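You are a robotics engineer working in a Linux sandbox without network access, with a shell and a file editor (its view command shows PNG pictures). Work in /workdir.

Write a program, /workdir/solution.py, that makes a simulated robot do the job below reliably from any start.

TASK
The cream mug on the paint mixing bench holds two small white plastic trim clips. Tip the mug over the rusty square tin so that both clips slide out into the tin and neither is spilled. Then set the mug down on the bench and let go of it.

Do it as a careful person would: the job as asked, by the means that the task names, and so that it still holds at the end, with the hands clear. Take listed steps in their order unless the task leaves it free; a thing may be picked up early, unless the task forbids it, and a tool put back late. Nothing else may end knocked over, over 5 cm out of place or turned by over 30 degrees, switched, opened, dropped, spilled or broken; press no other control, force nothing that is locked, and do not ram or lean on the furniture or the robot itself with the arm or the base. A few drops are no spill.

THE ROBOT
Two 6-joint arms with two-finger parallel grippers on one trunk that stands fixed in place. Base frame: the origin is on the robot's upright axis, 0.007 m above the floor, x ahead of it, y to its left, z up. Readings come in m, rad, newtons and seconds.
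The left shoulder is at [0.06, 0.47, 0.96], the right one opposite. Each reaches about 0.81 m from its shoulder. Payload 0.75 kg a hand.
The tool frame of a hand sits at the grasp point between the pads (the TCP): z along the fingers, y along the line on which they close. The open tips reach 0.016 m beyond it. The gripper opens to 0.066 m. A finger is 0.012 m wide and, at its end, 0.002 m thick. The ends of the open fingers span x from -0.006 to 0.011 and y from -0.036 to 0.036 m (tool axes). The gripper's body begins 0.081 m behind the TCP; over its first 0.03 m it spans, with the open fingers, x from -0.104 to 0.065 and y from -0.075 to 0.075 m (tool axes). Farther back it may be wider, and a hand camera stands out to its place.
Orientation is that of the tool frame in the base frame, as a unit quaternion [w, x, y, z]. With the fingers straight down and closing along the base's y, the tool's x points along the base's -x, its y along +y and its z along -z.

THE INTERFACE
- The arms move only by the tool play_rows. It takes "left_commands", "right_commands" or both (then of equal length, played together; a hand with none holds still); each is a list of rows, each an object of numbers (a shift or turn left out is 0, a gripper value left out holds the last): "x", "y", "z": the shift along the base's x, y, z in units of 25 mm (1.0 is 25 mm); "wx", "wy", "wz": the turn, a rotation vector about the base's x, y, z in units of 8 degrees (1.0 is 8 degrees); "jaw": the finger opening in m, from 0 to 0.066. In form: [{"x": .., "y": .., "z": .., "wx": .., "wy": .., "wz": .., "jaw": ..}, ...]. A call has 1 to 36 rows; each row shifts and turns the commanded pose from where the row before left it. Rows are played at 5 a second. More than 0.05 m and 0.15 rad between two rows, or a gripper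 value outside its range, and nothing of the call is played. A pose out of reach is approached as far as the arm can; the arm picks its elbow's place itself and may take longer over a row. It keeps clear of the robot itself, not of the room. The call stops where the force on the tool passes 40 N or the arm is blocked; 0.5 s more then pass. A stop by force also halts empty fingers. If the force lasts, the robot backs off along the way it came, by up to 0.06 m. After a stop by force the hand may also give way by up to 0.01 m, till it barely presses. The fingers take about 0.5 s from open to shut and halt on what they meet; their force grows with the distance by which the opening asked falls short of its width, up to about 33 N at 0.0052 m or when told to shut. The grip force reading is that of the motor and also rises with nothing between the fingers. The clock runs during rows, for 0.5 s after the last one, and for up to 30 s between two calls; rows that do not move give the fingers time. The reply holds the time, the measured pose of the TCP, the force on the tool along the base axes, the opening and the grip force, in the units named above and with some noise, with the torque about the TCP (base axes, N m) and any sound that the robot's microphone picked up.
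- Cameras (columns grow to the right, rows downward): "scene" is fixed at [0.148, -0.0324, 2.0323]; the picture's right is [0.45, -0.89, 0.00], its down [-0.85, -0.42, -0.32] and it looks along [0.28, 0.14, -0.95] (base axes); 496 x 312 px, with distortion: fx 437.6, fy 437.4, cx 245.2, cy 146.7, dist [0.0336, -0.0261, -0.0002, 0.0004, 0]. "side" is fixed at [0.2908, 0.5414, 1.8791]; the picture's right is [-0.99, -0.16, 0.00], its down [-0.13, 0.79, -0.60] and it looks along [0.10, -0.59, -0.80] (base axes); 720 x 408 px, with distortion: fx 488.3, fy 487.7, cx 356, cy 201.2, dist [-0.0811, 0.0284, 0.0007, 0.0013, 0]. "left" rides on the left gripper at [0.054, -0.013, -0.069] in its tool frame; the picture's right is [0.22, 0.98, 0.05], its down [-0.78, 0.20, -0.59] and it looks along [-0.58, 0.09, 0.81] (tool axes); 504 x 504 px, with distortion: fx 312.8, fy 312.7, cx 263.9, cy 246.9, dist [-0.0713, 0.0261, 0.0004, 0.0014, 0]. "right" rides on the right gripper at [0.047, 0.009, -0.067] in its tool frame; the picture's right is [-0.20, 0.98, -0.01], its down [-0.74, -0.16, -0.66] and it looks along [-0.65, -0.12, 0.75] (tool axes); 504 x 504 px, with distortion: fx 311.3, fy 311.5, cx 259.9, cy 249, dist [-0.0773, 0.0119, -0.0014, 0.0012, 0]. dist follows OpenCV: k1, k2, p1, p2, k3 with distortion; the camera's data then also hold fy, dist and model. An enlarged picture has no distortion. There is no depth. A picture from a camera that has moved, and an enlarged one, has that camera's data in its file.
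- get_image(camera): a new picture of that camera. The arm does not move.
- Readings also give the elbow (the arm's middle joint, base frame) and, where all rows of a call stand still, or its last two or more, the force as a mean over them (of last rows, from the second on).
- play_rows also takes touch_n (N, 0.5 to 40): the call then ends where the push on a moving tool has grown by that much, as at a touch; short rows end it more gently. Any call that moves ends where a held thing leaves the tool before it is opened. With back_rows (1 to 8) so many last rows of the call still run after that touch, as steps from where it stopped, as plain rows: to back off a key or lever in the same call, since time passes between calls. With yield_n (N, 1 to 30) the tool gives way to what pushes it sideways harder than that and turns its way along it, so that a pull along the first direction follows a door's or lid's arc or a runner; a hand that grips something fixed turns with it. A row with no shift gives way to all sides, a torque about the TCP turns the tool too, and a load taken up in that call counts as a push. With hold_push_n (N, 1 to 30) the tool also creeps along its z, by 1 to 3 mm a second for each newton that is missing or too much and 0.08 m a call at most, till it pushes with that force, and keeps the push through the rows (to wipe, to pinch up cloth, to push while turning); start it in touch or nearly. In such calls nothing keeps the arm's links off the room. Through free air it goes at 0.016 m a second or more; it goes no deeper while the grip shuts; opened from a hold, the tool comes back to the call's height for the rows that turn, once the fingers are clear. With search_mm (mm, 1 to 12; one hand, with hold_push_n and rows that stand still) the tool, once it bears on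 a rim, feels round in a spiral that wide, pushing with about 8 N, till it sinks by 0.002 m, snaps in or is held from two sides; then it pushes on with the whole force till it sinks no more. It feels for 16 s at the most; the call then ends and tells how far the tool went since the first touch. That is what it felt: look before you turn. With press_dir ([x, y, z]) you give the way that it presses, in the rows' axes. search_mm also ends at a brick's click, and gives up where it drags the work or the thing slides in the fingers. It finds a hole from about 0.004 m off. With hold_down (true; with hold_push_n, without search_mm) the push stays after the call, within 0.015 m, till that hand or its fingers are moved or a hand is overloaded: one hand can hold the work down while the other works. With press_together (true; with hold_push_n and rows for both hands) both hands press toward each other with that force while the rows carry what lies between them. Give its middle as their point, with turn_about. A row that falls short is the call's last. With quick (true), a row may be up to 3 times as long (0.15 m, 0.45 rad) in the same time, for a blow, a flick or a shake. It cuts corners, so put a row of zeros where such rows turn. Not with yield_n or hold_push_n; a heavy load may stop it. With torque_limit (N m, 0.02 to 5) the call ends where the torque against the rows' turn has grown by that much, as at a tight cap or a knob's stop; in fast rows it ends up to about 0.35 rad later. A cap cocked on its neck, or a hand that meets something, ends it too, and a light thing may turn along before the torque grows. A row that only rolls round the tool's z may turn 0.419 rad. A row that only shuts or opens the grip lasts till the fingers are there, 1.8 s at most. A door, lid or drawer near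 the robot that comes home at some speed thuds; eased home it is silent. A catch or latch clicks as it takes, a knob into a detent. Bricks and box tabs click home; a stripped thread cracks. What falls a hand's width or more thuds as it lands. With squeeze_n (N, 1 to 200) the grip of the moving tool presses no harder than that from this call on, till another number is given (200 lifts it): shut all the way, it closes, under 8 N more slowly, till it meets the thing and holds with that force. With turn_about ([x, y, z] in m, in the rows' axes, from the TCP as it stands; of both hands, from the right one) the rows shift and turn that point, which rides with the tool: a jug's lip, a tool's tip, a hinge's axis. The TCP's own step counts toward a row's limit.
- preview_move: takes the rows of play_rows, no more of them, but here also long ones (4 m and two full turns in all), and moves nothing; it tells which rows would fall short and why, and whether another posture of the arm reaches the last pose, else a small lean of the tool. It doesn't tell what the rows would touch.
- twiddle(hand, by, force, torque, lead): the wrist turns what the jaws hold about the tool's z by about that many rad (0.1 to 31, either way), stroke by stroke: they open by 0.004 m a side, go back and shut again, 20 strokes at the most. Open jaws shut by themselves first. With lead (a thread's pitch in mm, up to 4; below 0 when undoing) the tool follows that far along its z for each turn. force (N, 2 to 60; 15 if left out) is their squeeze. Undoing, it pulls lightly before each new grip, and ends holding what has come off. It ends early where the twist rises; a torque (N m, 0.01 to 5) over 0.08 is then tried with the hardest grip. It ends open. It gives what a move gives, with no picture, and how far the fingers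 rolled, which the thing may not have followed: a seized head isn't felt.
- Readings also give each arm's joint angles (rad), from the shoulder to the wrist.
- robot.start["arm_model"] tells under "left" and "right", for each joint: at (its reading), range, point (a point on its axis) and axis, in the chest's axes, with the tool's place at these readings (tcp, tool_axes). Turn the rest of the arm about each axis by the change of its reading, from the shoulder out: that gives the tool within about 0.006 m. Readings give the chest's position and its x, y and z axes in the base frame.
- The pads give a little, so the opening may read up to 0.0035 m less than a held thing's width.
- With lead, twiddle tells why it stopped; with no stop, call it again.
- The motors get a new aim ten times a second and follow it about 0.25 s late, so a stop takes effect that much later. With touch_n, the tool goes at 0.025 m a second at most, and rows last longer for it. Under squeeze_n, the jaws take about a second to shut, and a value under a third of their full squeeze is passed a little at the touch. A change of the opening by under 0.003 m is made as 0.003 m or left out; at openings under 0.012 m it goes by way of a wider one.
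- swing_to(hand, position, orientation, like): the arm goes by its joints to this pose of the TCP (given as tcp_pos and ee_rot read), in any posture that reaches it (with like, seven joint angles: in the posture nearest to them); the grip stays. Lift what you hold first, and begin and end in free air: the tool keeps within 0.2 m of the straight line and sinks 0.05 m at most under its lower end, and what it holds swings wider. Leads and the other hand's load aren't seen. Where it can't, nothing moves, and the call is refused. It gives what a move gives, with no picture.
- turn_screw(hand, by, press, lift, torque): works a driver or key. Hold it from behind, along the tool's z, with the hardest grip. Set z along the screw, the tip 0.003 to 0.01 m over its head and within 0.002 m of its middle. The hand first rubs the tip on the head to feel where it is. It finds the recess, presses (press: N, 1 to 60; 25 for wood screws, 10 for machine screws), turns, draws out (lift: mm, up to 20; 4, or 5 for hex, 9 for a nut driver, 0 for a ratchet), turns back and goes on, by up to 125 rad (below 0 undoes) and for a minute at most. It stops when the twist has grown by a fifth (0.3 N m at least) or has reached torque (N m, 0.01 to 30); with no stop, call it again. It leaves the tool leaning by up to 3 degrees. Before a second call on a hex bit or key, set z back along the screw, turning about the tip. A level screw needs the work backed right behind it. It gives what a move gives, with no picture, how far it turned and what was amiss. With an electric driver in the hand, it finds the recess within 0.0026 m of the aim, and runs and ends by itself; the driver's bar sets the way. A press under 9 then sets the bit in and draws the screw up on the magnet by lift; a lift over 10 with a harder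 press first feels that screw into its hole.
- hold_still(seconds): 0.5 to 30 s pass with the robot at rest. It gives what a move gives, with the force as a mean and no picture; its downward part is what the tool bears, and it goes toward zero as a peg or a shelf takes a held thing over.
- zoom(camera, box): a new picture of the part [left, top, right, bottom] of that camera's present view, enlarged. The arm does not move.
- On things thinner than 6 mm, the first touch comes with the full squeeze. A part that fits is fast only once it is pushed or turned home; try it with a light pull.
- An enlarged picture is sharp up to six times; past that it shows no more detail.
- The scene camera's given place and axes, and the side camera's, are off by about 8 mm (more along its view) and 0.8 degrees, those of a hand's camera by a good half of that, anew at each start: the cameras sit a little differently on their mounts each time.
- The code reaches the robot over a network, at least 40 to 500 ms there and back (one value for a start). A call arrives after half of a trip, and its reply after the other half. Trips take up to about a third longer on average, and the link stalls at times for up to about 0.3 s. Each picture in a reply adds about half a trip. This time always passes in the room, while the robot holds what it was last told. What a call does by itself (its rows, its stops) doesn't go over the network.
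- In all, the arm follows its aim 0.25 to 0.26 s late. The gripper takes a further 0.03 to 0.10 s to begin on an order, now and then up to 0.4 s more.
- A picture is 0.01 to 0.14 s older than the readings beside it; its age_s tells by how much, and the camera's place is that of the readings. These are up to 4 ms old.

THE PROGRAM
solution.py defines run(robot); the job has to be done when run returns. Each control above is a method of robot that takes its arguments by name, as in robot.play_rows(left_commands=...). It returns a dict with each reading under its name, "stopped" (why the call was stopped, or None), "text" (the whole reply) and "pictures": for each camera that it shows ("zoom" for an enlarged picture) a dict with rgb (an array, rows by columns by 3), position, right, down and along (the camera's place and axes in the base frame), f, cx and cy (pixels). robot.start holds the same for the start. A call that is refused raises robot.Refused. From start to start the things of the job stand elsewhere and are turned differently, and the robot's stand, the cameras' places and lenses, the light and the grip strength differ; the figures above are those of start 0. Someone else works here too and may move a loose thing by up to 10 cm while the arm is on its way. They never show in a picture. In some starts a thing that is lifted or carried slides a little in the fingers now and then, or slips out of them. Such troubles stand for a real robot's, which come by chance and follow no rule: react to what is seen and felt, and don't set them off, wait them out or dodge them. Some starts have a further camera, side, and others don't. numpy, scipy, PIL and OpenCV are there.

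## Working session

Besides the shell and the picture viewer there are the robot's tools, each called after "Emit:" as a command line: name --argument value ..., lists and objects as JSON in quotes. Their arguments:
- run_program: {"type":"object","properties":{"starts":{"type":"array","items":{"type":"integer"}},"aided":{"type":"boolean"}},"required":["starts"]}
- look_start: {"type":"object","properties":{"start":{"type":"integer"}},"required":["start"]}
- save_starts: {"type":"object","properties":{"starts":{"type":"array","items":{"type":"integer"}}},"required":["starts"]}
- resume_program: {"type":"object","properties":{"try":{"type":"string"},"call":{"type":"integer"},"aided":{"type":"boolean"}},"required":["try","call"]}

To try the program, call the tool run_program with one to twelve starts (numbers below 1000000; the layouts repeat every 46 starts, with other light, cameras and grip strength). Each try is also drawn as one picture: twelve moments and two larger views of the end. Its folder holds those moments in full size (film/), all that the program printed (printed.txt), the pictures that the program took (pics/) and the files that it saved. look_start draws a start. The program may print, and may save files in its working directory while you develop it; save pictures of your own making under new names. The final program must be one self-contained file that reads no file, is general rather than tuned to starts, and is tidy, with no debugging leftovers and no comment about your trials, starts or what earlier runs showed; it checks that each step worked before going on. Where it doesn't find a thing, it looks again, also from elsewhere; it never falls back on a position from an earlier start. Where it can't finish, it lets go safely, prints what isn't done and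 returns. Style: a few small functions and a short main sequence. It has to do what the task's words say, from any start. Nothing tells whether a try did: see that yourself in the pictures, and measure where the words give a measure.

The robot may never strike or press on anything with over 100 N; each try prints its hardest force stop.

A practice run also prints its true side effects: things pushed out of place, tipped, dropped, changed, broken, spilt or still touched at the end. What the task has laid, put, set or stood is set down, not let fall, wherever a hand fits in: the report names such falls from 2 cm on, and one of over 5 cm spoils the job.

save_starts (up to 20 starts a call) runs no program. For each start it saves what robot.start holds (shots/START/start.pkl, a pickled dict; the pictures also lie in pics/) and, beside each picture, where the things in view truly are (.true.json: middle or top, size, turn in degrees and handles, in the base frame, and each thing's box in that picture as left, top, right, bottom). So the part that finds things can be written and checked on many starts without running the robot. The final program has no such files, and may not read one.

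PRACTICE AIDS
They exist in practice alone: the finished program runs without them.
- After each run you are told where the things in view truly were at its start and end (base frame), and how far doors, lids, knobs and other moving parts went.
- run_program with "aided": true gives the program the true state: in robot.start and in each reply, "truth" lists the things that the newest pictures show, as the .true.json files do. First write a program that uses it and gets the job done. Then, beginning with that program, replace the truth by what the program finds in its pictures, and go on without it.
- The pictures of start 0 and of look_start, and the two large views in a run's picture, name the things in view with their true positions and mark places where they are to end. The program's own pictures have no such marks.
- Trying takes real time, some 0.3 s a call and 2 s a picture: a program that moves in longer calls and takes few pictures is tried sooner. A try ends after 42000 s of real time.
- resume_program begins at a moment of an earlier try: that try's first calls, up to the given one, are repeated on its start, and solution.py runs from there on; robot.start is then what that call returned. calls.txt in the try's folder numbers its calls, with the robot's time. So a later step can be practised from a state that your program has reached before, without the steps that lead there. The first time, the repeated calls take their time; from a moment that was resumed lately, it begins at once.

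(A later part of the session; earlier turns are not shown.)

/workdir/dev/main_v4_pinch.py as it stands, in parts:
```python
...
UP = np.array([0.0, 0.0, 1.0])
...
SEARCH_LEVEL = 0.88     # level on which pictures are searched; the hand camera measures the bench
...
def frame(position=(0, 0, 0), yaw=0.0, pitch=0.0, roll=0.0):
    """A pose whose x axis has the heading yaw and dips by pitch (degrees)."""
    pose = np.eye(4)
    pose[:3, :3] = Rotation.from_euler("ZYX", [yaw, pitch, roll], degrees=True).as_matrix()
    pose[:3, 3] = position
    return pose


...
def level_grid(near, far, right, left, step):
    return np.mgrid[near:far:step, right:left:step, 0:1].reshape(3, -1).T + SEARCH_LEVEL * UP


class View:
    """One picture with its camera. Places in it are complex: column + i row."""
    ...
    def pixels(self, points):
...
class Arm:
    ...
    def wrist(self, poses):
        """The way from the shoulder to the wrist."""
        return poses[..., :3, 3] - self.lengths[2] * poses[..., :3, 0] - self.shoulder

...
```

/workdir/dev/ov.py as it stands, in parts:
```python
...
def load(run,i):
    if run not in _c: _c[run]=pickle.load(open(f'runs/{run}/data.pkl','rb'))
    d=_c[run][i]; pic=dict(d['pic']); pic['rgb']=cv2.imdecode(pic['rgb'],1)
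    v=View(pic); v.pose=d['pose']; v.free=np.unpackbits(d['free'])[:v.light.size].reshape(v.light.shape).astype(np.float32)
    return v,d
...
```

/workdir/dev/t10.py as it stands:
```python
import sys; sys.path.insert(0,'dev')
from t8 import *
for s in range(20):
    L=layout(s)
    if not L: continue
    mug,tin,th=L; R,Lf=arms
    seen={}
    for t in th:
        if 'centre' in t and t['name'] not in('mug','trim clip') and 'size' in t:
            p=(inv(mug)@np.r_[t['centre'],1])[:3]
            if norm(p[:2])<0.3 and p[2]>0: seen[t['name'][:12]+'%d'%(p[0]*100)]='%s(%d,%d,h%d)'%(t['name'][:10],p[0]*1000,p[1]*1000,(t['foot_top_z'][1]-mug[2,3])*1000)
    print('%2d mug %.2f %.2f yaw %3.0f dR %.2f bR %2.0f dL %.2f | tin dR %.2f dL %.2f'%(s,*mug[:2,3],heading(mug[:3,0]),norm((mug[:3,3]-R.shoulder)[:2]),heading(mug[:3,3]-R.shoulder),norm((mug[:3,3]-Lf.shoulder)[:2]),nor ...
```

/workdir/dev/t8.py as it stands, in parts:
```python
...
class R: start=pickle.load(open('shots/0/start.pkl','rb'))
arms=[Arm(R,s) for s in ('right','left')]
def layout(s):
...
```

```bash
cd /workdir && cat dev/dbg.py dev/exp6.py dev/g.py dev/t8.py dev/t11.py
```

```text
# ---- practice logging
import pickle as _pk, time as _time, traceback as _tb
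np.set_printoptions(precision=1, suppress=True, linewidth=250)
_LOG = open('log.txt', 'w'); _DATA = []
def _say(*a): print(*a, file=_LOG, flush=True)
def _six(T): return ' '.join('%.1f' % v for v in np.r_[T[:3, 3] * 1000, Rotation.from_matrix(T[:3, :3]).as_euler('ZYX', degrees=True)])
def _thing(r, n): return next((t for t in r.get('truth', []) if t['name'] == n), None)
_fit = fit
def fit(view, thing, guesses, spread, *a, **k):
    s, p = _fit(view, thing, guesses, spread, *a, **k)
    who = _tb.extract_stack()[-2].name
    _say('  fit', len(_DATA), who, thing.name, '%.2f' % s, _six(p), '| off', _six(inv(guesses[0]) @ p))
    pic = dict(view.picture); pic['rgb'] = cv2.imencode('.png', np.asarray(pic['rgb']))[1]
    _DATA.append(dict(who=who, thing=thing.name, pic=pic, pose=view.pose, free=np.packbits(view.free > 0), guesses=guesses, spread=spread, k=k, score=s, found=p))
    return s, p
_play = Arm.play
def _played(self, rows):
    try: return _play(self, rows)
    finally:
        r = self.reply; m = _thing(r, 'mug')
        who = [f.name for f in _tb.extract_stack() if f.name not in ('_played', 'shift', 'move', '_moved')][-1]
        _say(r['time'], self.side[0], who, len(rows), _six(self.pose), 'w %.1f/%.0f F %.0f st %.3f' % (self.opening * 1000, r[self.side + '_gripper_force'], norm(r[self.side + '_contact_force']), self.stretch([self.pose]*2)),
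             (m['centre'], m['yaw'], m['tilt']) if m else '', 'STOP ' + r['stopped'][:70] if r['stopped'] else '', *[l for l in r['text'].split('\n') if 'sound' in l or 'heard' in l])
Arm.play = _played
_move = Arm.move
def _moved(self, *a, **k):
    _move(self, *a, **k)
    m, t = _thing(self.reply, 'mug'), _thing(self.reply, 'rusty brush tin')
    if self.held is not None and m and t and m['tilt'] > 95:
        mug = self.pose @ self.held; rim = place(mug, ring(MUG_RADIUS, MUG_HEIGHT))
        lip = rim[rim[:, 2].argmin()] + m['centre'] - place(mug, np.array([-0.019, 0, 0.0475]))[0] - t['centre'] - 0.0625 * UP
        u = unit(mug[:3, 2] * [1, 1, 0]); _say('  LIP T%d %.0f,%.0f,%.0f' % (m['tilt'], lip @ u * 1000, lip @ np.cross(UP, u) * 1000, lip[2] * 1000))
Arm.move = _moved
_aim = Job.aim
def _aimed(self):
    if _BEFORE: self.eyes.clip_in_mug(self.arm)
    return _aim(self)
Job.aim = _aimed; _BEFORE = True
_run = run
def run(robot):
    try: _run(robot)
    finally: _pk.dump(_DATA, open('data.pkl', 'wb'))

def approach(arm, mug, skew):
    bar = mug @ frame((-0.0695, 0, 0.057), skew)
    return [arm.drawn_in(bar @ frame((-0.08, 0, 0.13), pitch=PITCH + 28))] + [bar @ frame(pitch=PITCH) @ frame((x, 0, 0)) for x in (-0.06, -0.03, DEPTH)]

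def run(robot):
    global PITCH, DEPTH
    arms={s:Arm(robot,s) for s in('right','left')}; eyes=Eyes(robot,arms); a=arms['right']; out=open('res.txt','w')
    def truth(): return _thing(a.reply,'mug') or _thing(robot.get_image(camera='side'),'mug') or dict(tilt=99,yaw=0)
    home=None
    for n,(skew,DEPTH) in enumerate([(60,.012),(45,.012),(75,.012),(60,.004),(45,.006),(60,.018),(50,.012)]):
        PITCH=22; m=truth()
        if m['tilt']>5: print('tipped',file=out); return
        mug=frame((*m['centre'][:2],m['foot_top_z'][0]),m['yaw']+180)@frame((0.019,0,0))
        for step,(within,slack) in enumerate(((0.01,15),(0.005,10),(0.002,6),(0.002,4))):
            if step==0 and n: continue
            for look in range(3):
                a.move(approach(a,mug,skew)[step],within,0.5 if step else 1)
                if step<2 and n==0 and look==0: a.find_own_fingers()
                s,mug=fit(a.view(),MUG,[mug]*3,(slack,slack,.7*slack,2.5,2.5,5))
                if norm(gap(a.pose,approach(a,mug,skew)[step])[0])<(0.003 if step>=2 else 0.03): break
            if step==1: a.jaw(0.026)
        if home is None: home=mug
        a.held=h0=inv(a.pose)@mug; line=f'S{skew} D{DEPTH*1000:.0f} at {_six(inv(a.held))}'; g=a.pose; yaw=heading(g[:3,0])
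        a.jaw(0); line+=' F%.0f'%a.reply['right_gripper_force']
        def chk(tag,pic=False):
            nonlocal line
            G=[a.pose@a.held]*2+[a.pose@h0@frame((-0.07,0,0.057),-ph)@frame((0.07,0,-0.057))@hinge((-0.049,0,0.059),th) for th in (25,55) for ph in (0,(90-skew))]
            sc,mm=fit(a.view(),MUG,G,(4,4,4,7,7,7),HANDLE_BAR); a.held=inv(a.pose)@mm; m=truth()
            line+=f'\n    {tag} {sc:.2f} w{a.opening*1000:.1f} '+' '.join('%.0f'%float(x) for x in _six(inv(a.held)).split())+' seen T%.0f Y%.0f true T%d Y%.0f'%(tilt(mm),heading(mm[:3,0]),m['tilt'],(m['yaw']+360)%360-180)
            if pic:
                v=eyes.close_up('side',eyes.view('side'),a.pose[:3,3],0.13); cv2.imwrite(f'side_{n}_{tag}.png',np.asarray(v.picture['rgb'])[...,::-1])
        try:
            chk('shut',n<3)
            a.move(raised(g,0.03),pace=0.5); U=frame(g[:3,3]+0.18*UP,yaw+10,8); a.move(U,0.02); chk('up',n<3)
            V=frame(U[:3,3]+[0,0.06,0.04],yaw+15,8); r0=Rotation.from_matrix(inv(a.held)[:3,:3]).as_euler('ZYX',True)[2]
            a.move(V@frame(roll=r0+(140 if n>2 else 75)),0.02); chk('roll')
            a.move(U@frame(roll=r0),0.02); chk('back')
            for _ in range(2):
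                y,p,r=Rotation.from_matrix(inv(a.held)[:3,:3]).as_euler('ZYX',True)
                D=home@inv(a.held); D=frame(D[:3,3],heading(D[:3,0]),max(p,16),r)
                a.move(raised(D,0.03),0.006,0.7); a.sink(D[2,3]); chk('down')
                if truth()['tilt']<20: break
        except Trouble as e: line+=' TROUBLE %s z=%.0f roll=%s'%(e,(a.pose[2,3]-g[2,3])*1000,_six(a.pose).split()[-1])
        a.held=None; a.jaw(0.026); m0=truth(); a.shift(-0.06*a.pose[:3,0],pace=0.4); m=truth(); a.jaw(0.066)
        print(line,'\n    released',m0.get('centre'),m0['yaw'],m0['tilt'],'->',m.get('centre'),m['yaw'],m['tilt'],file=out,flush=True)
"""grip history and aim of runs"""
import sys,glob,pickle,re; sys.path.insert(0,'dev')
from main import *
for r in sorted(sum([glob.glob('runs/'+a+'*') for a in sys.argv[1:]],[])):
    L=open(r+'/log.txt').read().split('\n'); o=''; hand=None; w=''
    for l in L:
        p=l.split()
        if not p: continue
        if p[0]=='LIP': o+=' {%s %s}'%(p[1],p[2]); continue
        if p[0]!='fit':
            try: hand=frame(np.array(p[4:7],float)/1000,*map(float,p[7:10])); w=p[11]; who=p[2]
            except Exception: continue
            if 'STOP' in l: o+=' STOP(%s:%s)'%(who,'left' if 'left the' in l else 'force')
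            if 'heard' in l: o+=' %s'%('!'*l.count('thud'))
        else:
            pose=frame(np.array(p[5:8],float)/1000,*map(float,p[8:11]))
            if p[2]=='see_grip':
                h=inv(hand)@pose; o+=' %s:%.0f'%(who[:3],lean(h))+('(%s,%s)'%(p[4][1:],w) if float(p[4])<.5 or float(w.split('/')[0])>9.3 or who=='jaw' else '')
            if p[2]=='tin_under_mug': o+=' <%s>'%p[4][1:]
            if p[2]=='clip_in_mug': o+=' in%s#%s'%(p[4][1:],p[1])
    print(r[5:],o,'\n    ',open(r+'/printed.txt').read().replace('\n',' / ')[:400])
import sys,json,glob,pickle,time; sys.path.insert(0,'dev')
from main import *
class R: start=pickle.load(open('shots/0/start.pkl','rb'))
arms=[Arm(R,s) for s in ('right','left')]
def layout(s):
    th={}
    for f in glob.glob(f'shots/{s}/pics/*.true.json'):
        d=json.load(open(f)); d=d if isinstance(d,list) else d.get('things',d)
        for t in d: th[(t['name'],tuple(t.get('centre',t.get('top',[]))))]=t
    m=[t for t in th.values() if t['name']=='mug']; n=[t for t in th.values() if t['name']=='rusty brush tin']
    if not(m and n): return None
    m,n=m[0],n[0]; z=m['foot_top_z'][0]
    return frame((*m['centre'][:2],z),m['yaw']+180)@frame((0.019,0,0)),frame((*n['centre'][:2],z),n['yaw']),list(th.values())
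if __name__=='__main__':
  for s in range(20):
    L=layout(s)
    if not L: continue
    mug,tin,th=L; t=time.time(); o=''
    for a in arms:
        c,_,sk=best_grip([a],mug,tin); P=approach(a,mug,sk); Q=lifting(a,P[-1]); w=way_to_pour(a,Q[-1],inv(P[3])@mug,tin)
        o+=' | %s %.3f skew %3d grip %.3f pour %.3f off %3.0f'%(a.side[0],c,sk,a.stretch([a.home]+P+Q),w[0],w[1]-heading(tin[:3,3]-a.shoulder))
    print('%2d'%s,o,'%.1fs'%(time.time()-t))
import sys; sys.path.insert(0,'dev')
from t8 import *
from multiprocessing import Pool
A={a.side:a for a in arms}
def one(s):
    L=layout(s)
    if not L: return ''
    mug,tin,th=L; t=time.time(); o='%2d direct %.3f'%(s,best_grip(A,mug,tin)[0])
    try:
        a,sk,spot=plan(A,mug,tin); o+=' %s skew %d strain %.3f'%(a.side,sk,strain(a,mug,sk,tin,spot))
        if spot is not None:
            c,b,sk2=best_grip(A,spot,tin); o+=' spot %s yaw %.0f tin dist %.3f then %s %d %.3f'%(np.round(gap(mug,spot)[0][:2],3),heading(spot[:3,0]),norm(gap(spot,tin)[0]),b.side,sk2,c)
    except Trouble as e: o+=str(e)
    return o+' %.1fs'%(time.time()-t)
if __name__=='__main__':
    for o in Pool(4).map(one,range(20)): print(o)
```

```bash
cd /workdir && python3 dev/t10.py 2>&1 | head -50; cat runs/014_start*/res.txt; ls runs/014_start14; nproc
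```

```text
 0 mug 0.50 0.00 yaw  -6 dR 0.65 bR 47 dL 0.64 | tin dR 0.76 dL 0.52 rusty brus(-39,152,h125) stirring s(-153,-168,h8)
 1 mug 0.55 -0.21 yaw  21 dR 0.56 bR 28 dL 0.84 | tin dR 0.62 dL 0.60 rusty brus(-14,247,h124) stirring s(-169,-104,h8)
 2 mug 0.56 -0.02 yaw -15 dR 0.67 bR 42 dL 0.70 | tin dR 0.92 dL 0.51 stirring s(-76,-223,h8)
 3 mug 0.63 -0.07 yaw  22 dR 0.70 bR 35 dL 0.79 | tin dR 0.70 dL 0.62 rusty brus(-54,162,h124) stirring s(-182,-150,h8)
 5 mug 0.41 -0.10 yaw  -7 dR 0.51 bR 47 dL 0.67 | tin dR 0.63 dL 0.48 rusty brus(-79,177,h125) stirring s(-41,-159,h8)
 6 mug 0.54 -0.11 yaw  -3 dR 0.60 bR 36 dL 0.76 | tin dR 0.77 dL 0.53 rusty brus(-62,277,h124) stirring s(-144,-234,h8)
 7 mug 0.44 -0.17 yaw   4 dR 0.49 bR 38 dL 0.74 | tin dR 0.63 dL 0.62 rusty brus(37,171,h125) stirring s(-99,-123,h8)
 8 mug 0.56 -0.10 yaw  -9 dR 0.62 bR 37 dL 0.76 | tin dR 0.80 dL 0.61 rusty brus(-23,236,h124) stirring s(-82,-154,h8)
 9 mug 0.47 -0.12 yaw -16 dR 0.54 bR 40 dL 0.72 | tin dR 0.66 dL 0.58 rusty brus(-60,161,h124) stirring s(-87,-161,h8) mixing cup(181,-164,h110)
10 mug 0.48 -0.07 yaw   8 dR 0.58 bR 44 dL 0.68 | tin dR 0.68 dL 0.55 rusty brus(-7,151,h124) stirring s(-101,-228,h8) mixing cup(46,-283,h109)
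11 mug 0.41 -0.16 yaw  -7 dR 0.47 bR 42 dL 0.72 | tin dR 0.64 dL 0.60 rusty brus(27,191,h124) stirring s(-48,-184,h8)
12 mug 0.49 -0.11 yaw  -5 dR 0.56 bR 40 dL 0.72 | tin dR 0.82 dL 0.58 stirring s(-42,-144,h8)
13 mug 0.59 0.00 yaw  -1 dR 0.71 bR 42 dL 0.71 | tin dR 0.85 dL 0.59 rusty brus(-7,198,h125)
14 mug 0.48 -0.14 yaw  -8 dR 0.53 bR 38 dL 0.75 | tin dR 0.66 dL 0.50 rusty brus(-120,232,h124) stirring s(-48,-187,h8) mixing cup(120,-168,h109)
15 mug 0.66 -0.15 yaw  10 dR 0.68 bR 28 dL 0.86 | tin dR 0.83 dL 0.60 stirring s(-147,-145,h8)
16 mug 0.61 -0.10 yaw -14 dR 0.67 bR 34 dL 0.79 | tin dR 0.72 dL 0.63 rusty brus(-102,136,h125) stirring s(-40,-202,h8)
17 mug 0.51 -0.12 yaw   5 dR 0.57 bR 38 dL 0.74 | tin dR 0.70 dL 0.48 rusty brus(-77,258,h125) stirring s(-132,-124,h8)
18 mug 0.52 -0.17 yaw   6 dR 0.55 bR 34 dL 0.78 | tin dR 0.65 dL 0.62 rusty brus(-14,191,h125) stirring s(-154,-116,h8)
19 mug 0.50 0.03 yaw  -6 dR 0.67 bR 49 dL 0.62 | tin dR 0.77 dL 0.53 rusty brus(-21,133,h125) masking ta(-185,225,h105) stirring s(-112,-216,h8)
S60 D12 at -64.5 9.6 51.1 59.9 22.0 -0.1 F33
    shut 0.40 w9.4 -61 11 56 59 22 6 seen T14 Y0 true T0 Y-10
    up 0.42 w6.8 -70 14 58 87 1 -3 seen T8 Y-25 true T17 Y-30
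    roll 0.31 w6.6 -71 19 58 83 -6 0 seen T71 Y-28 true T84 Y-71
    back 0.44 w6.4 -70 13 57 88 -2 -5 seen T13 Y-24 true T16 Y-27
    down 0.47 w6.4 -70 14 57 88 -1 -4 seen T15 Y-3 true T14 Y-8 
    released [0.47, -0.137, 0.926] 155.0 0 -> [0.468, -0.136, 0.926] 166.0 0
S60 D12 at -64.7 5.5 53.2 64.8 20.0 -3.1 F20
    shut 0.34 w10.6 -66 4 49 64 9 -9 seen T8 Y4 true T0 Y2
    up 0.33 w6.7 -72 4 55 80 -3 -11 seen T16 Y-5 true T29 Y-12
    roll 0.33 w6.6 -71 5 53 81 -11 -18 seen T81 Y-1 true T85 Y-31
    back 0.41 w6.4 -72 -1 49 87 -10 -18 seen T19 Y-9 true T20 Y-12
    down 0.32 w6.2 -72 1 47 86 -12 -20 seen T27 Y7 true T22 Y3
    down 0.37 w6.4 -74 0 48 90 -11 -23 seen T26 Y3 true T14 Y-2 
    released [0.496, -0.128, 0.922] 174.0 0 -> [0.494, -0.129, 0.922] -177.0 0
S45 D12 at -62.4 7.9 52.8 44.8 21.1 -0.9 F26
    shut 0.45 w9.8 -63 6 52 48 20 -1 seen T3 Y2 true T0 Y1
    up 0.33 w9.1 -47 18 41 50 -27 -31 seen T47 Y12 true T59 Y15
    roll 0.20 w9.1 -39 24 39 57 -32 -34 seen T85 Y85 true T77 Y93
    back 0.27 w9.1 -51 14 34 58 -25 -37 seen T37 Y-3 true T62 Y1 TROUBLE the right hand did not get to its goal z=44 roll=-35.1 
    released [0.486, -0.088, 0.927] -179.0 89 -> [0.485, -0.088, 0.927] -180.0 89
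tipped
S60 D12 at -64.5 7.4 51.8 60.9 22.0 -0.6 F19
    shut 0.32 w9.7 -62 9 49 61 20 -4 seen T4 Y3 true T1 Y4
    up 0.37 w7.0 -68 15 58 82 1 -4 seen T8 Y-8 true T13 Y-12
    roll 0.34 w6.9 -67 16 60 86 -3 -4 seen T72 Y-25 true T72 Y-30
    back 0.35 w6.7 -68 14 59 85 -3 -4 seen T13 Y-8 true T14 Y-10
    down 0.27 w6.9 -67 9 41 56 8 -13 seen T9 Y31 true T19 Y3 
    released [0.506, -0.174, 0.927] 161.0 1 -> [0.504, -0.176, 0.926] 168.0 0
calls.txt
data.pkl
film
film.png
log.txt
pics
printed.txt
res.txt
side_0_shut.png
side_0_up.png
solution.py
2
```

```bash
cd /workdir && python3 dev/g.py 013 015; cat runs/015_start4/log.txt | grep -v '^  fit' | head -70
```

```text
013_start0  jaw:29(.66,8.4/33) lif:29 lif:27 aim:27 <.41> ! ! pou:30 set:25 sin:24 
     
013_start1  jaw:31(.60,8.4/22) lif:31 lif:30 aim:28 <.46> ! ! pou:29 set:28 sin:25 
     
013_start13  jaw:29(.67,8.6/33) lif:30 lif:32 aim:28 <.55> ! ! pou:28 set:26 sin:23 
     
013_start14  jaw:27(.66,8.4/33) lif:30 lif:31 aim:29 <.41> aim:29 <.42> ! ! pou:29 set:22 sin:21 
     
013_start17  jaw:30(.59,8.8/28) lif:28 lif:-53(.42,13.8/28) set:-53(.50,13.8/28) set:17(.68,13.8/28) jaw:31(.57,8.9/28) lif:22(.61,10.6/28) STOP(lift:left) !!! 
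     Trouble: the mug has turned in the fingers / Trouble: the mug slipped out of the fingers / Trouble: no camera shows the mug standing on the bench / 
013_start6  jaw:30(.68,8.5/32) han:31 sin:31 jaw:30(.60,8.3/33) lif:31 lif:32 aim:31 <.45> ! ! pou:32 set:31 sin:31 
     
015_start10  jaw:30(.57,8.4/25) tak:31 pou:31 in.57#20 aim:31 <.45> {T110 -14,-2,65} !! {T126 -15,-10,64} {T142 -15,-20,70} pou:32 in.56#25 sin:30 
     The mug has been emptied over the tin and stands on the bench. / 
015_start11  jaw:28(.71,8.6/22) tak:28 pou:30 in.54#18 aim:30 <.42> {T106 -25,3,58} !! {T123 -24,-5,58} {T139 -27,-15,63} pou:29 in.55#23 sin:28 
     The mug has been emptied over the tin and stands on the bench. / 
015_start15  jaw:28(.62,8.6/29) tak:32 
     Trouble: the right hand did not get to its goal / Trouble: no camera shows the mug standing on the bench / Not done: the clips are not in the tin. / 
015_start16  jaw:32(.52,8.7/28) tak:32 pou:33 in.52#18 aim:27 <.47> {T102 -15,-5,59} ! {T117 -14,-5,58} ! {T136 -17,-14,65} pou:26 sin:26 
     The mug has been emptied over the tin and stands on the bench. / 
015_start19  jaw:31(.56,9.0/33) tak:31 pou:30 in.53#18 aim:30 <.41> aim:30 <.39> {T105 -15,4,47} ! {T121 -18,12,44} ! {T137 -20,23,49} pou:30 in.53#28 sin:30 
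     The mug has been emptied over the tin and stands on the bench. / 
015_start2  jaw:29(.61,8.4/31) tak:31 pou:32 in.57#18 aim:31 <.50> {T104 -7,3,59} ! {T120 -8,12,59} ! {T137 -10,24,67} pou:32 in.57#23 sin:29 
     The mug has been emptied over the tin and stands on the bench. / 
015_start3  jaw:28(.64,8.6/33) tak:32 pou:32 in.50#18 aim:30 <.44> {T104 -16,-4,32} ! {T120 -18,-12,34} ! {T137 -21,-22,42} pou:33 in.49#23 sin:32 
     The mug has been emptied over the tin and stands on the bench. / 
015_start4  jaw:28(.65,8.4/28) tak:14(.64,10.6/0) STOP(sink:force) set:-53(.35,8.8/28) set:-67(.27,8.2/28) set:-66(.35,8.2/28) 
     Trouble: the mug does not stand upright / Trouble: no camera shows the mug standing on the bench / Not done: the clips are not in the tin. / 
015_start5  jaw:28(.65,8.4/33) tak:30 pou:31 in.43#18 aim:31 <.42> ! {T108 -11,1,33} ! {T124 -12,-7,33} {T141 -16,-18,42} pou:30 in.47#23 sin:28 
     The mug has been emptied over the tin and stands on the bench. / 
015_start7  jaw:28(.63,8.4/25) tak:27 pou:30 in.45#18 aim:31 <.42> {T110 -13,-3,55} !!! {T126 -13,-4,58} {T142 -14,-12,66} pou:31 in.45#23 sin:28 
     The mug has been emptied over the tin and stands on the bench. / 
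015_start8  jaw:28(.60,8.7/29) tak:31 sin:30 jaw:31(.66,8.5/29) tak:32 pou:30 in.52#54 aim:28 <.38> {T109 -18,1,59} !! {T125 -19,-10,63} {T143 -17,-10,70} pou:28 in.60#59 sin:26 
     Trouble: the mug is not where it was / Trouble: the mug is not where it was / The mug has been emptied over the tin and stands on the bench. / 
015_start9  jaw:31(.60,8.4/25) tak:31 pou:30 in.52#18 aim:31 <.36> {T110 -10,-7,42} !! {T127 -10,-6,42} {T111 11,-11,22} pou:50 in.32#23 sin:53(.44,8.0/24) 
     The mug has been emptied over the tin and stands on the bench. / 
6.0 r take 1 300.2 -470.3 1157.7 166.0 89.5 165.9 w 66.0/0 F 3 st 0.768  
9.7 r take 14 307.6 -146.1 1060.2 9.8 55.2 -1.4 w 66.0/0 F 13 st 0.702  
14.2 r take 8 346.3 -161.5 962.5 13.7 29.7 -0.4 w 66.0/0 F 6 st 0.510  
15.5 r take 2 347.7 -167.6 956.8 13.6 29.5 -0.8 w 66.0/0 F 8 st 0.499  
19.0 r take 3 385.2 -158.7 944.8 11.7 29.9 -2.5 w 66.0/0 F 12 st 0.541  
20.1 r take 1 389.0 -155.9 949.1 11.7 29.9 -2.8 w 66.0/0 F 12 st 0.550  
22.8 r take 3 419.8 -148.4 939.9 12.0 28.9 -1.9 w 66.0/0 F 13 st 0.578  
27.5 r jaw 8 421.0 -147.7 939.7 12.2 28.9 -1.6 w 8.4/28 F 14 st 0.580  
30.1 r take 3 420.8 -148.2 944.9 11.0 30.7 -3.6 w 8.4/28 F 14 st 0.590  
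31.8 r take 4 421.2 -147.0 969.4 11.2 30.6 -3.3 w 10.6/0 F 11 st 0.603  
35.3 r set_down 8 427.6 -90.8 993.6 -19.0 12.9 0.2 w 13.6/28 F 18 st 0.801  
36.6 r set_down 2 431.4 -89.3 993.4 -18.8 11.4 1.2 w 13.2/28 F 17 st 0.803  
37.9 r set_down 2 430.4 -87.2 989.3 -18.4 10.7 2.7 w 10.4/28 F 17 st 0.802  
39.4 r set_down 3 427.0 -90.3 983.0 -19.7 13.5 -0.2 w 8.6/28 F 20 st 0.803  
40.4 r sink 1 427.0 -90.3 983.0 -19.7 13.6 -0.2 w 8.6/28 F 23 st 0.803  
41.5 r sink 1 427.0 -90.3 983.0 -19.8 13.6 0.0 w 8.6/28 F 24 st 0.804  
42.6 r sink 1 427.1 -90.2 982.9 -19.8 13.6 0.4 w 8.6/28 F 27 st 0.804  
43.7 r sink 1 427.2 -89.6 982.8 -19.6 13.4 0.5 w 8.6/28 F 30 st 0.804  
44.8 r sink 1 427.4 -89.1 982.7 -19.4 13.3 0.5 w 8.6/28 F 31 st 0.804  
45.9 r sink 1 428.0 -88.7 982.7 -19.4 13.1 0.5 w 8.8/28 F 35 st 0.804  
47.0 r sink 1 428.4 -88.2 982.5 -19.1 12.8 0.5 w 8.8/28 F 37 st 0.803  
48.6 r sink 1 429.6 -88.4 982.2 -19.1 12.5 -0.2 w 8.6/28 F 2 st 0.803  STOP stopped in row 1 (right hand): the force on the tool passed its limit 
49.6 r sink 1 429.5 -88.4 982.3 -19.1 12.4 -0.2 w 8.6/28 F 8 st 0.803  
50.8 r sink 1 429.2 -88.3 982.3 -19.1 12.2 -0.2 w 8.6/28 F 9 st 0.803  
51.8 r sink 1 429.1 -88.2 982.3 -18.9 12.0 -0.1 w 8.6/28 F 10 st 0.802  
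53.0 r sink 1 429.2 -88.3 982.4 -18.9 11.8 0.1 w 8.6/28 F 12 st 0.802  
54.3 r sink 1 429.7 -87.7 982.3 -18.7 11.5 0.2 w 8.6/28 F 13 st 0.801  
55.4 r sink 1 430.0 -87.4 982.3 -18.5 11.2 0.3 w 8.6/28 F 16 st 0.800  
56.5 r sink 1 430.2 -87.2 982.3 -18.4 10.9 0.5 w 8.8/29 F 18 st 0.801  
57.6 r sink 1 430.3 -87.1 982.3 -18.3 10.7 0.8 w 8.8/27 F 21 st 0.800  
58.7 r sink 1 430.5 -86.5 982.5 -18.2 10.4 1.0 w 8.8/28 F 23 st 0.800  
59.8 r set_down 1 430.6 -86.4 982.5 -18.2 10.3 1.0 w 8.8/28 F 24 st 0.800  
62.9 r set_down 6 498.7 -118.6 998.1 -20.6 -6.1 -0.5 w 8.2/28 F 18 st 0.811  
64.8 r set_down 5 504.0 -115.2 1011.8 -20.4 -6.1 -2.7 w 8.2/28 F 13 st 0.821  
66.4 r set_down 3 503.9 -113.3 1038.7 -19.6 -9.0 -0.4 w 8.2/28 F 16 st 0.821  
67.4 r sink 1 504.4 -113.9 1039.3 -19.7 -9.1 0.0 w 8.2/28 F 19 st 0.821  
68.5 r sink 1 504.0 -114.4 1039.5 -19.9 -9.3 0.6 w 8.2/28 F 19 st 0.821  
69.6 r sink 1 503.3 -115.5 1038.2 -19.8 -9.3 0.8 w 8.2/27 F 16 st 0.819  
70.7 r sink 1 502.9 -116.1 1037.1 -19.9 -9.4 1.1 w 8.2/28 F 15 st 0.818  
71.8 r sink 1 502.7 -116.3 1037.3 -19.9 -9.5 1.5 w 8.2/28 F 9 st 0.817  
72.9 r sink 1 502.3 -116.9 1036.6 -20.0 -9.5 1.9 w 8.2/28 F 8 st 0.817  
74.0 r sink 1 501.6 -118.2 1035.1 -20.1 -9.7 2.2 w 8.2/28 F 7 st 0.815  
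75.0 r sink 1 501.3 -118.6 1035.1 -20.2 -9.7 2.5 w 8.2/28 F 2 st 0.814  
76.2 r sink 1 501.5 -117.9 1030.6 -20.2 -9.7 2.4 w 8.2/28 F 2 st 0.814  
77.3 r sink 1 501.5 -118.4 1027.0 -20.3 -9.7 2.6 w 8.2/28 F 4 st 0.814  
78.4 r sink 1 501.7 -117.9 1023.0 -20.3 -9.7 2.6 w 8.2/28 F 4 st 0.814  
79.5 r sink 1 501.5 -117.9 1019.3 -20.2 -9.8 2.6 w 8.2/28 F 3 st 0.813  
80.6 r sink 1 501.2 -118.4 1015.6 -20.3 -9.8 2.6 w 8.2/28 F 3 st 0.813  
81.7 r sink 1 501.5 -118.2 1010.6 -20.2 -9.7 2.5 w 8.2/28 F 3 st 0.813  
82.8 r sink 1 501.4 -117.8 1006.5 -20.3 -9.7 2.6 w 8.2/28 F 2 st 0.813  
83.9 r sink 1 501.6 -118.0 1003.3 -20.2 -9.7 2.5 w 8.2/28 F 2 st 0.813  
85.2 r set_down 2 485.3 -112.9 982.8 -20.3 -5.4 1.3 w 8.2/28 F 17 st 0.806  
86.7 r set_down 3 471.9 -109.1 981.7 -20.6 -1.6 1.7 w 8.2/28 F 18 st 0.803  
88.1 r set_down 3 458.9 -104.9 981.2 -20.8 2.2 2.2 w 8.2/28 F 13 st 0.802  
89.7 r set_down 3 449.2 -102.1 980.4 -21.0 6.1 3.4 w 8.2/28 F 14 st 0.801  
91.2 r set_down 3 443.4 -100.3 979.3 -20.9 9.7 4.5 w 8.2/28 F 24 st 0.802  
94.2 r set_down 5 485.1 -109.2 997.1 -19.5 -4.4 -2.5 w 8.2/28 F 18 st 0.807  
96.3 r set_down 6 502.3 -115.0 1020.9 -20.0 -8.9 -1.7 w 8.2/28 F 10 st 0.817  
97.5 r set_down 2 502.8 -115.7 1026.7 -20.1 -9.0 -2.7 w 8.2/28 F 13 st 0.818  
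98.8 r set_down 2 501.9 -116.8 1038.9 -20.1 -9.2 -2.3 w 8.2/28 F 16 st 0.817  
100.0 r sink 1 501.9 -116.8 1038.9 -20.1 -9.2 -2.3 w 8.2/28 F 17 st 0.817  
101.0 r sink 1 501.9 -116.7 1038.9 -20.0 -9.2 -1.9 w 8.2/28 F 13 st 0.817  
102.2 r sink 1 502.2 -117.0 1038.1 -20.1 -9.1 -1.4 w 8.2/28 F 16 st 0.817  
103.2 r sink 1 502.1 -117.0 1038.2 -20.0 -9.1 -1.0 w 8.2/28 F 7 st 0.817  
104.4 r sink 1 501.9 -117.3 1038.5 -20.2 -9.3 -0.5 w 8.2/28 F 8 st 0.817  
105.5 r sink 1 501.3 -118.6 1037.3 -20.2 -9.3 -0.2 w 8.2/28 F 6 st 0.814  
106.6 r sink 1 501.0 -119.0 1037.6 -20.4 -9.4 0.3 w 8.2/27 F 3 st 0.815  
107.7 r sink 1 501.1 -119.1 1034.3 -20.4 -9.6 0.3 w 8.2/28 F 2 st 0.814  
108.7 r sink 1 501.0 -119.7 1030.0 -20.4 -9.6 0.3 w 8.2/28 F 4 st 0.813  
109.8 r sink 1 500.9 -119.5 1025.3 -20.4 -9.4 0.2 w 8.2/29 F 2 st 0.813  
```

View /workdir/runs/014_start14/film.png

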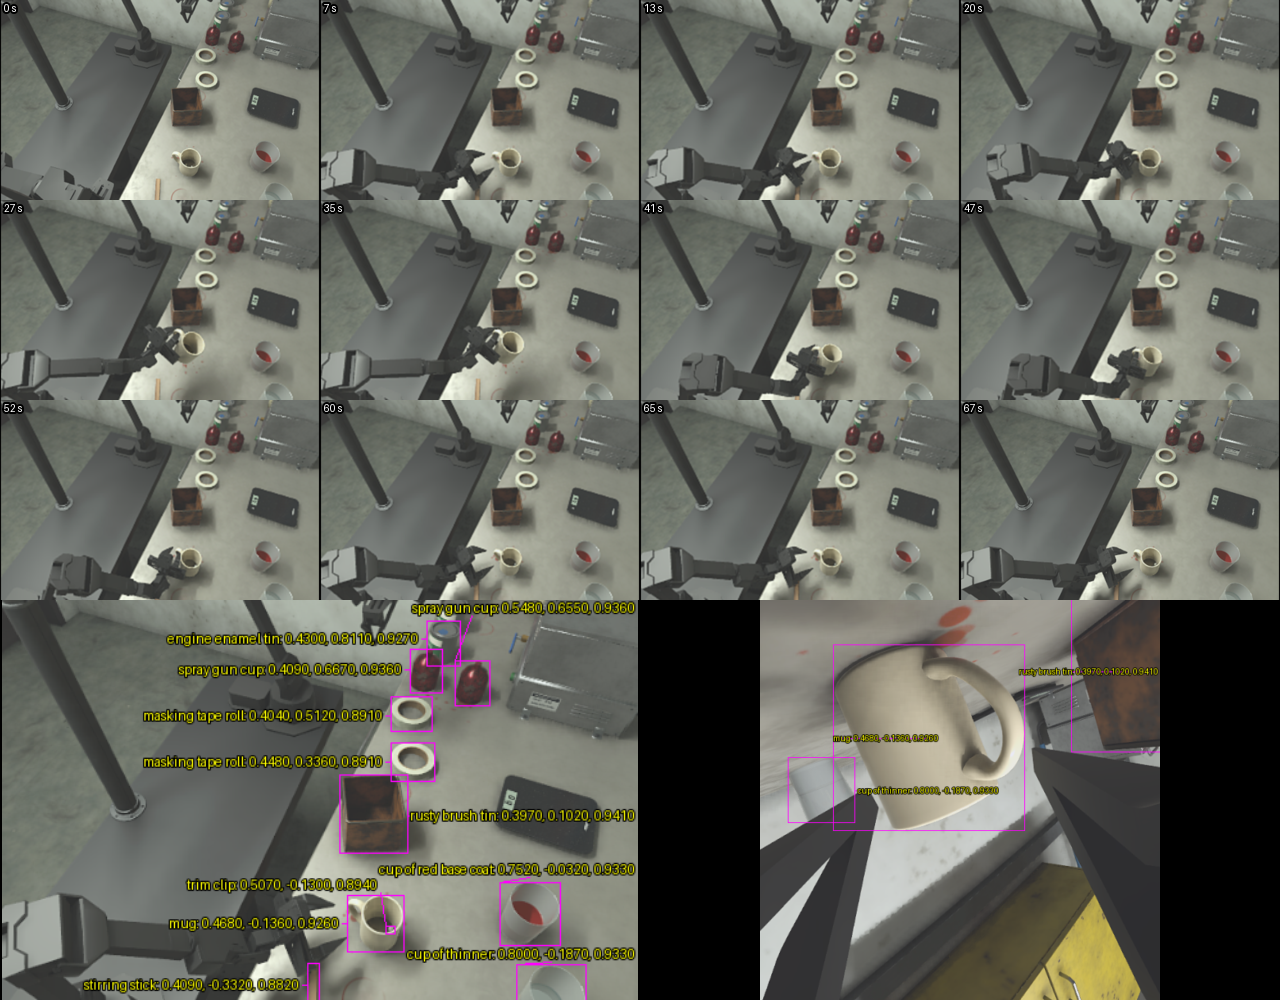

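View /workdir/runs/014_start14/side_0_up.png

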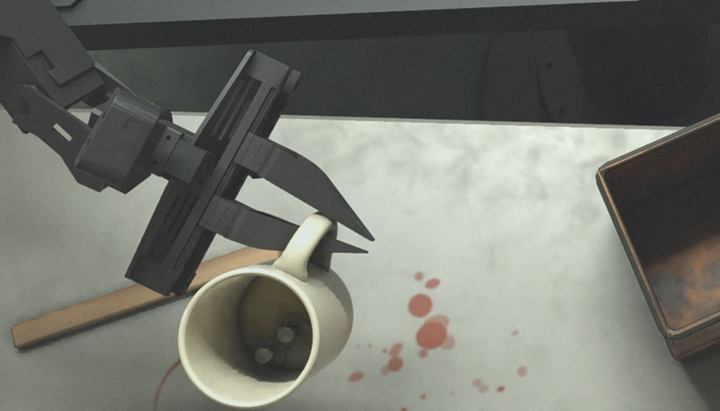

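```bash
cd /workdir && cat > dev/t12.py <<'E'
import sys; sys.path.insert(0,'dev')
from t8 import *
a=arms[0]; print(np.degrees(R.start['arm_model']['right']['range']).round(), a.lengths, a.shoulder)
def ang(p):
    upper,fore,_=a.lengths; x,y,z=a.wrist(p); span=norm([x,y,z])
    bend=np.arccos((span**2+fore**2-upper**2)/(2*span*fore))
    f=Rotation.from_euler("ZY",[np.arctan2(y,x),bend-np.arcsin(z/span)])
    return (f.inv()*Rotation.from_matrix(p[:3,:3])).as_euler("XYX",True).round(), round(span/(upper+fore),2)
for s in (0,1,5,7,11,13,15,16):
    mug,tin,_=layout(s); print(s,mug[:2,3].round(2))
    for h in (50,60,70,85,100):
        p=frame(mug[:3,3]+.06*UP,h,17)@frame((.014,.07,0)); q=frame(mug[:3,3]+.25*UP,h,-6)@frame((.014,.07,0)); r=frame(mug[:3,3]+.13*UP,h,0)@frame((.014,.07,0))
        print('   ',h,*ang(p),*ang(r),*ang(q))
E
python3 dev/t12.py; ls shots/15/pics
```

```text
[[-175.  175.]
 [-104.   70.]
 [   0.    0.]
 [   2.  178.]
 [-175.  175.]
 [-105.  126.]
 [-175.  175.]] [0.30583793 0.29997383 0.19970383] [ 0.0601 -0.4701  0.96  ]
0 [0.5 0. ]
    50 [-167.   20.  169.] 0.78 [-172.   35.  173.] 0.77 [-169.   26.  170.] 0.8
    60 [ 156.   22. -160.] 0.76 [ 164.   38. -168.] 0.75 [ 160.   29. -162.] 0.78
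    70 [ 129.   29. -141.] 0.75 [ 144.   43. -152.] 0.74 [ 137.   36. -141.] 0.78
    85 [ 104.   44. -126.] 0.77 [ 120.   55. -135.] 0.76 [ 116.   51. -122.] 0.8
    100 [  88.   60. -118.] 0.82 [ 103.   69. -124.] 0.81 [ 104.   68. -110.] 0.84
1 [ 0.55 -0.21]
    50 [ 141.   35. -153.] 0.61 [ 149.   49. -159.] 0.6 [ 143.   40. -147.] 0.65
    60 [ 121.   43. -142.] 0.62 [ 132.   56. -148.] 0.61 [ 126.   49. -133.] 0.66
    70 [ 106.   52. -135.] 0.64 [ 117.   64. -139.] 0.63 [ 114.   60. -124.] 0.68
    85 [  88.   66. -128.] 0.69 [ 101.   77. -130.] 0.69 [ 102.   77. -115.] 0.73
    100 [  76.   81. -125.] 0.76 [  89.   91. -124.] 0.76 [  95.   93. -108.] 0.8
5 [ 0.41 -0.1 ]
    50 [-168.   36.  172.] 0.55 [-170.   51.  174.] 0.54 [-168.   37.  169.] 0.59
    60 [ 167.   37. -172.] 0.53 [ 170.   52. -173.] 0.52 [ 167.   38. -169.] 0.57
    70 [ 144.   41. -159.] 0.53 [ 150.   56. -162.] 0.52 [ 144.   44. -149.] 0.57
    85 [ 116.   51. -145.] 0.55 [ 124.   65. -148.] 0.54 [ 120.   59. -132.] 0.59
    100 [  95.   64. -137.] 0.6 [ 105.   77. -139.] 0.6 [ 105.   76. -122.] 0.64
7 [ 0.44 -0.17]
    50 [ 171.   36. -174.] 0.51 [ 173.   50. -175.] 0.5 [ 170.   35. -172.] 0.56
    60 [ 146.   40. -160.] 0.5 [ 152.   54. -162.] 0.49 [ 145.   41. -150.] 0.55
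    70 [ 126.   46. -149.] 0.51 [ 133.   60. -152.] 0.5 [ 127.   51. -135.] 0.56
    85 [ 102.   59. -139.] 0.54 [ 111.   72. -141.] 0.54 [ 110.   69. -123.] 0.6
    100 [  84.   72. -134.] 0.61 [  95.   85. -134.] 0.61 [  99.   86. -117.] 0.66
11 [ 0.41 -0.16]
    50 [-179.   38.  180.] 0.47 [-179.   52.  180.] 0.46 [-179.   36.  179.] 0.52
    60 [ 156.   41. -166.] 0.46 [ 159.   55. -168.] 0.45 [ 153.   40. -157.] 0.51
    70 [ 134.   46. -155.] 0.46 [ 140.   60. -157.] 0.45 [ 132.   49. -140.] 0.51
    85 [ 107.   57. -144.] 0.49 [ 115.   71. -145.] 0.49 [ 112.   66. -126.] 0.55
    100 [  88.   70. -139.] 0.55 [  98.   83. -138.] 0.55 [ 100.   84. -120.] 0.6
13 [0.59 0.  ]
    50 [ 161.   10. -162.] 0.87 [ 172.   26. -173.] 0.86 [ 169.   18. -169.] 0.89
    60 [ 121.   19. -127.] 0.86 [ 146.   32. -150.] 0.85 [ 137.   25. -138.] 0.88
    70 [ 104.   30. -116.] 0.86 [ 127.   40. -134.] 0.85 [ 119.   36. -121.] 0.89
    85 [  89.   48. -108.] 0.89 [ 108.   55. -119.] 0.88 [ 105.   53. -106.] 0.91
    100 [  78.   66. -101.] 0.94 [  96.   71. -107.] 0.94 [ 97.  71. -93.] 0.97
15 [ 0.66 -0.15]
    50 [ 123.   25. -132.] 0.8 [ 142.   38. -148.] 0.79 [ 134.   32. -136.] 0.83
    60 [ 106.   36. -122.] 0.81 [ 125.   46. -135.] 0.8 [ 118.   42. -122.] 0.84
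    70 [  95.   47. -116.] 0.83 [ 112.   56. -126.] 0.82 [ 109.   54. -112.] 0.86
    85 [  82.   64. -110.] 0.88 [  98.   71. -115.] 0.88 [  99.   71. -101.] 0.91
    100 [  74.   83. -104.] 0.95 [  91.   88. -103.] 0.95 [ 96.  87. -87.] 0.98
16 [ 0.61 -0.1 ]
    50 [ 140.   21. -146.] 0.79 [ 155.   35. -159.] 0.78 [ 148.   27. -149.] 0.82
    60 [ 117.   30. -129.] 0.79 [ 135.   42. -143.] 0.78 [ 127.   36. -130.] 0.82
    70 [ 102.   41. -120.] 0.8 [ 120.   51. -132.] 0.79 [ 114.   47. -118.] 0.83
    85 [  87.   57. -113.] 0.84 [ 103.   66. -120.] 0.84 [ 103.   65. -107.] 0.87
    100 [  77.   75. -108.] 0.9 [  93.   82. -110.] 0.9 [ 97.  81. -96.] 0.94
000_left.json
000_left.png
000_left.true.json
000_right.json
000_right.png
000_right.true.json
000_scene.json
000_scene.png
000_scene.true.json
000_side.json
000_side.png
000_side.true.json
```

View /workdir/shots/15/pics/000_side.png

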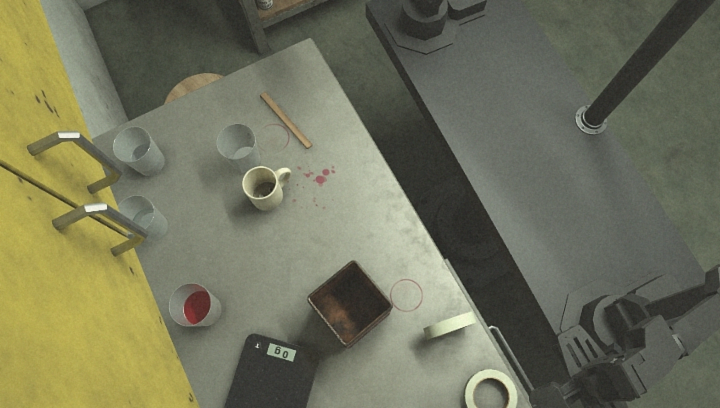

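```bash
cd /workdir && cat > dev/t13.py <<'E'
import sys; sys.path.insert(0,'dev')
from t8 import *
for s in range(20):
    L=layout(s)
    if not L: continue
    mug,tin,th=L
    print(s,mug[:2,3].round(2),'tin',tin[:2,3].round(2),[(t['name'][:14],np.round(t.get('centre',t.get('top'))[:2],2).tolist()) for t in th if 'cup' in t['name'] and 'spray' not in t['name'] or 'stick' in t['name'] or 'scale' in t['name']])
print([t for t in layout(14)[2] if 'cup' in t['name']])
S=pickle.load(open('shots/15/start.pkl','rb')); v=View(S['pictures']['side'])
g=level_grid(.4,.9,-.5,0,.002)+(layout(15)[0][2,3]+.11-SEARCH_LEVEL)*UP; print(g[abs(v.pixels(g)-(236+139j)).argmin()], layout(15)[0][:3,3])
g=g-.015*UP; print(g[abs(v.pixels(g)-(260+181j)).argmin()])
E
python3 dev/t13.py
```

```text
0 [0.5 0. ] tin [0.48 0.16] [('mixing cup', [0.6, -0.28]), ('stirring stick', [0.33, -0.15])]
1 [ 0.55 -0.21] tin [0.45 0.02] [('stirring stick', [0.43, -0.37])]
2 [ 0.56 -0.02] tin [0.55 0.31] [('stirring stick', [0.43, -0.22]), ('mixing cup', [0.61, -0.36])]
3 [ 0.63 -0.07] tin [0.52 0.06] [('kitchen scale ', [0.57, 0.35]), ('stirring stick', [0.52, -0.28])]
5 [ 0.41 -0.1 ] tin [0.35 0.09] [('stirring stick', [0.35, -0.25]), ('kitchen scale ', [0.62, 0.3])]
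6 [ 0.54 -0.11] tin [0.5  0.17] [('stirring stick', [0.39, -0.34]), ('kitchen scale ', [0.6, 0.36])]
7 [ 0.44 -0.17] tin [0.47 0.01] [('stirring stick', [0.35, -0.3])]
8 [ 0.56 -0.1 ] tin [0.57 0.14] [('stirring stick', [0.46, -0.24])]
9 [ 0.47 -0.12] tin [0.46 0.05] [('stirring stick', [0.34, -0.25]), ('mixing cup', [0.6, -0.33])]
10 [ 0.48 -0.07] tin [0.45 0.08] [('stirring stick', [0.41, -0.31]), ('mixing cup', [0.56, -0.34])]
11 [ 0.41 -0.16] tin [0.46 0.02] [('stirring stick', [0.34, -0.34]), ('mixing cup', [0.6, -0.4])]
12 [ 0.49 -0.11] tin [0.56 0.18] [('stirring stick', [0.43, -0.25])]
13 [0.59 0.  ] tin [0.59 0.2 ] []
14 [ 0.48 -0.14] tin [0.4 0.1] [('stirring stick', [0.41, -0.32]), ('mixing cup', [0.58, -0.33])]
15 [ 0.66 -0.15] tin [0.58 0.18] [('stirring stick', [0.54, -0.32])]
16 [ 0.61 -0.1 ] tin [0.55 0.06] [('stirring stick', [0.52, -0.28])]
17 [ 0.51 -0.12] tin [0.41 0.13] [('stirring stick', [0.39, -0.25])]
18 [ 0.52 -0.17] tin [0.48 0.02] [('stirring stick', [0.38, -0.3])]
19 [0.5  0.03] tin [0.49 0.17] [('mixing cup', [0.6, -0.31]), ('stirring stick', [0.36, -0.17])]
[{'name': 'spray gun cup', 'centre': [0.409, 0.667, 0.936], 'size': [0.078, 0.078, 0.115], 'yaw': -107.0, 'tilt': 0, 'foot_top_z': [0.878, 0.993], 'box': [333, 159, 420, 243]}, {'name': 'mixing cup', 'centre': [0.58, -0.328, 0.933], 'size': [0.09, 0.088, 0.11], 'yaw': -135.0, 'tilt': 0, 'foot_top_z': [0.878, 0.988]}, {'name': 'spray gun cup', 'centre': [0.548, 0.655, 0.936], 'size': [0.078, 0.078, 0.115], 'yaw': -108.0, 'tilt': 0, 'foot_top_z': [0.878, 0.993], 'box': [295, 245, 355, 326]}]
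[ 0.65  -0.26   0.993] [ 0.65571135 -0.15170068  0.883     ]
[ 0.64  -0.148  0.978]
```

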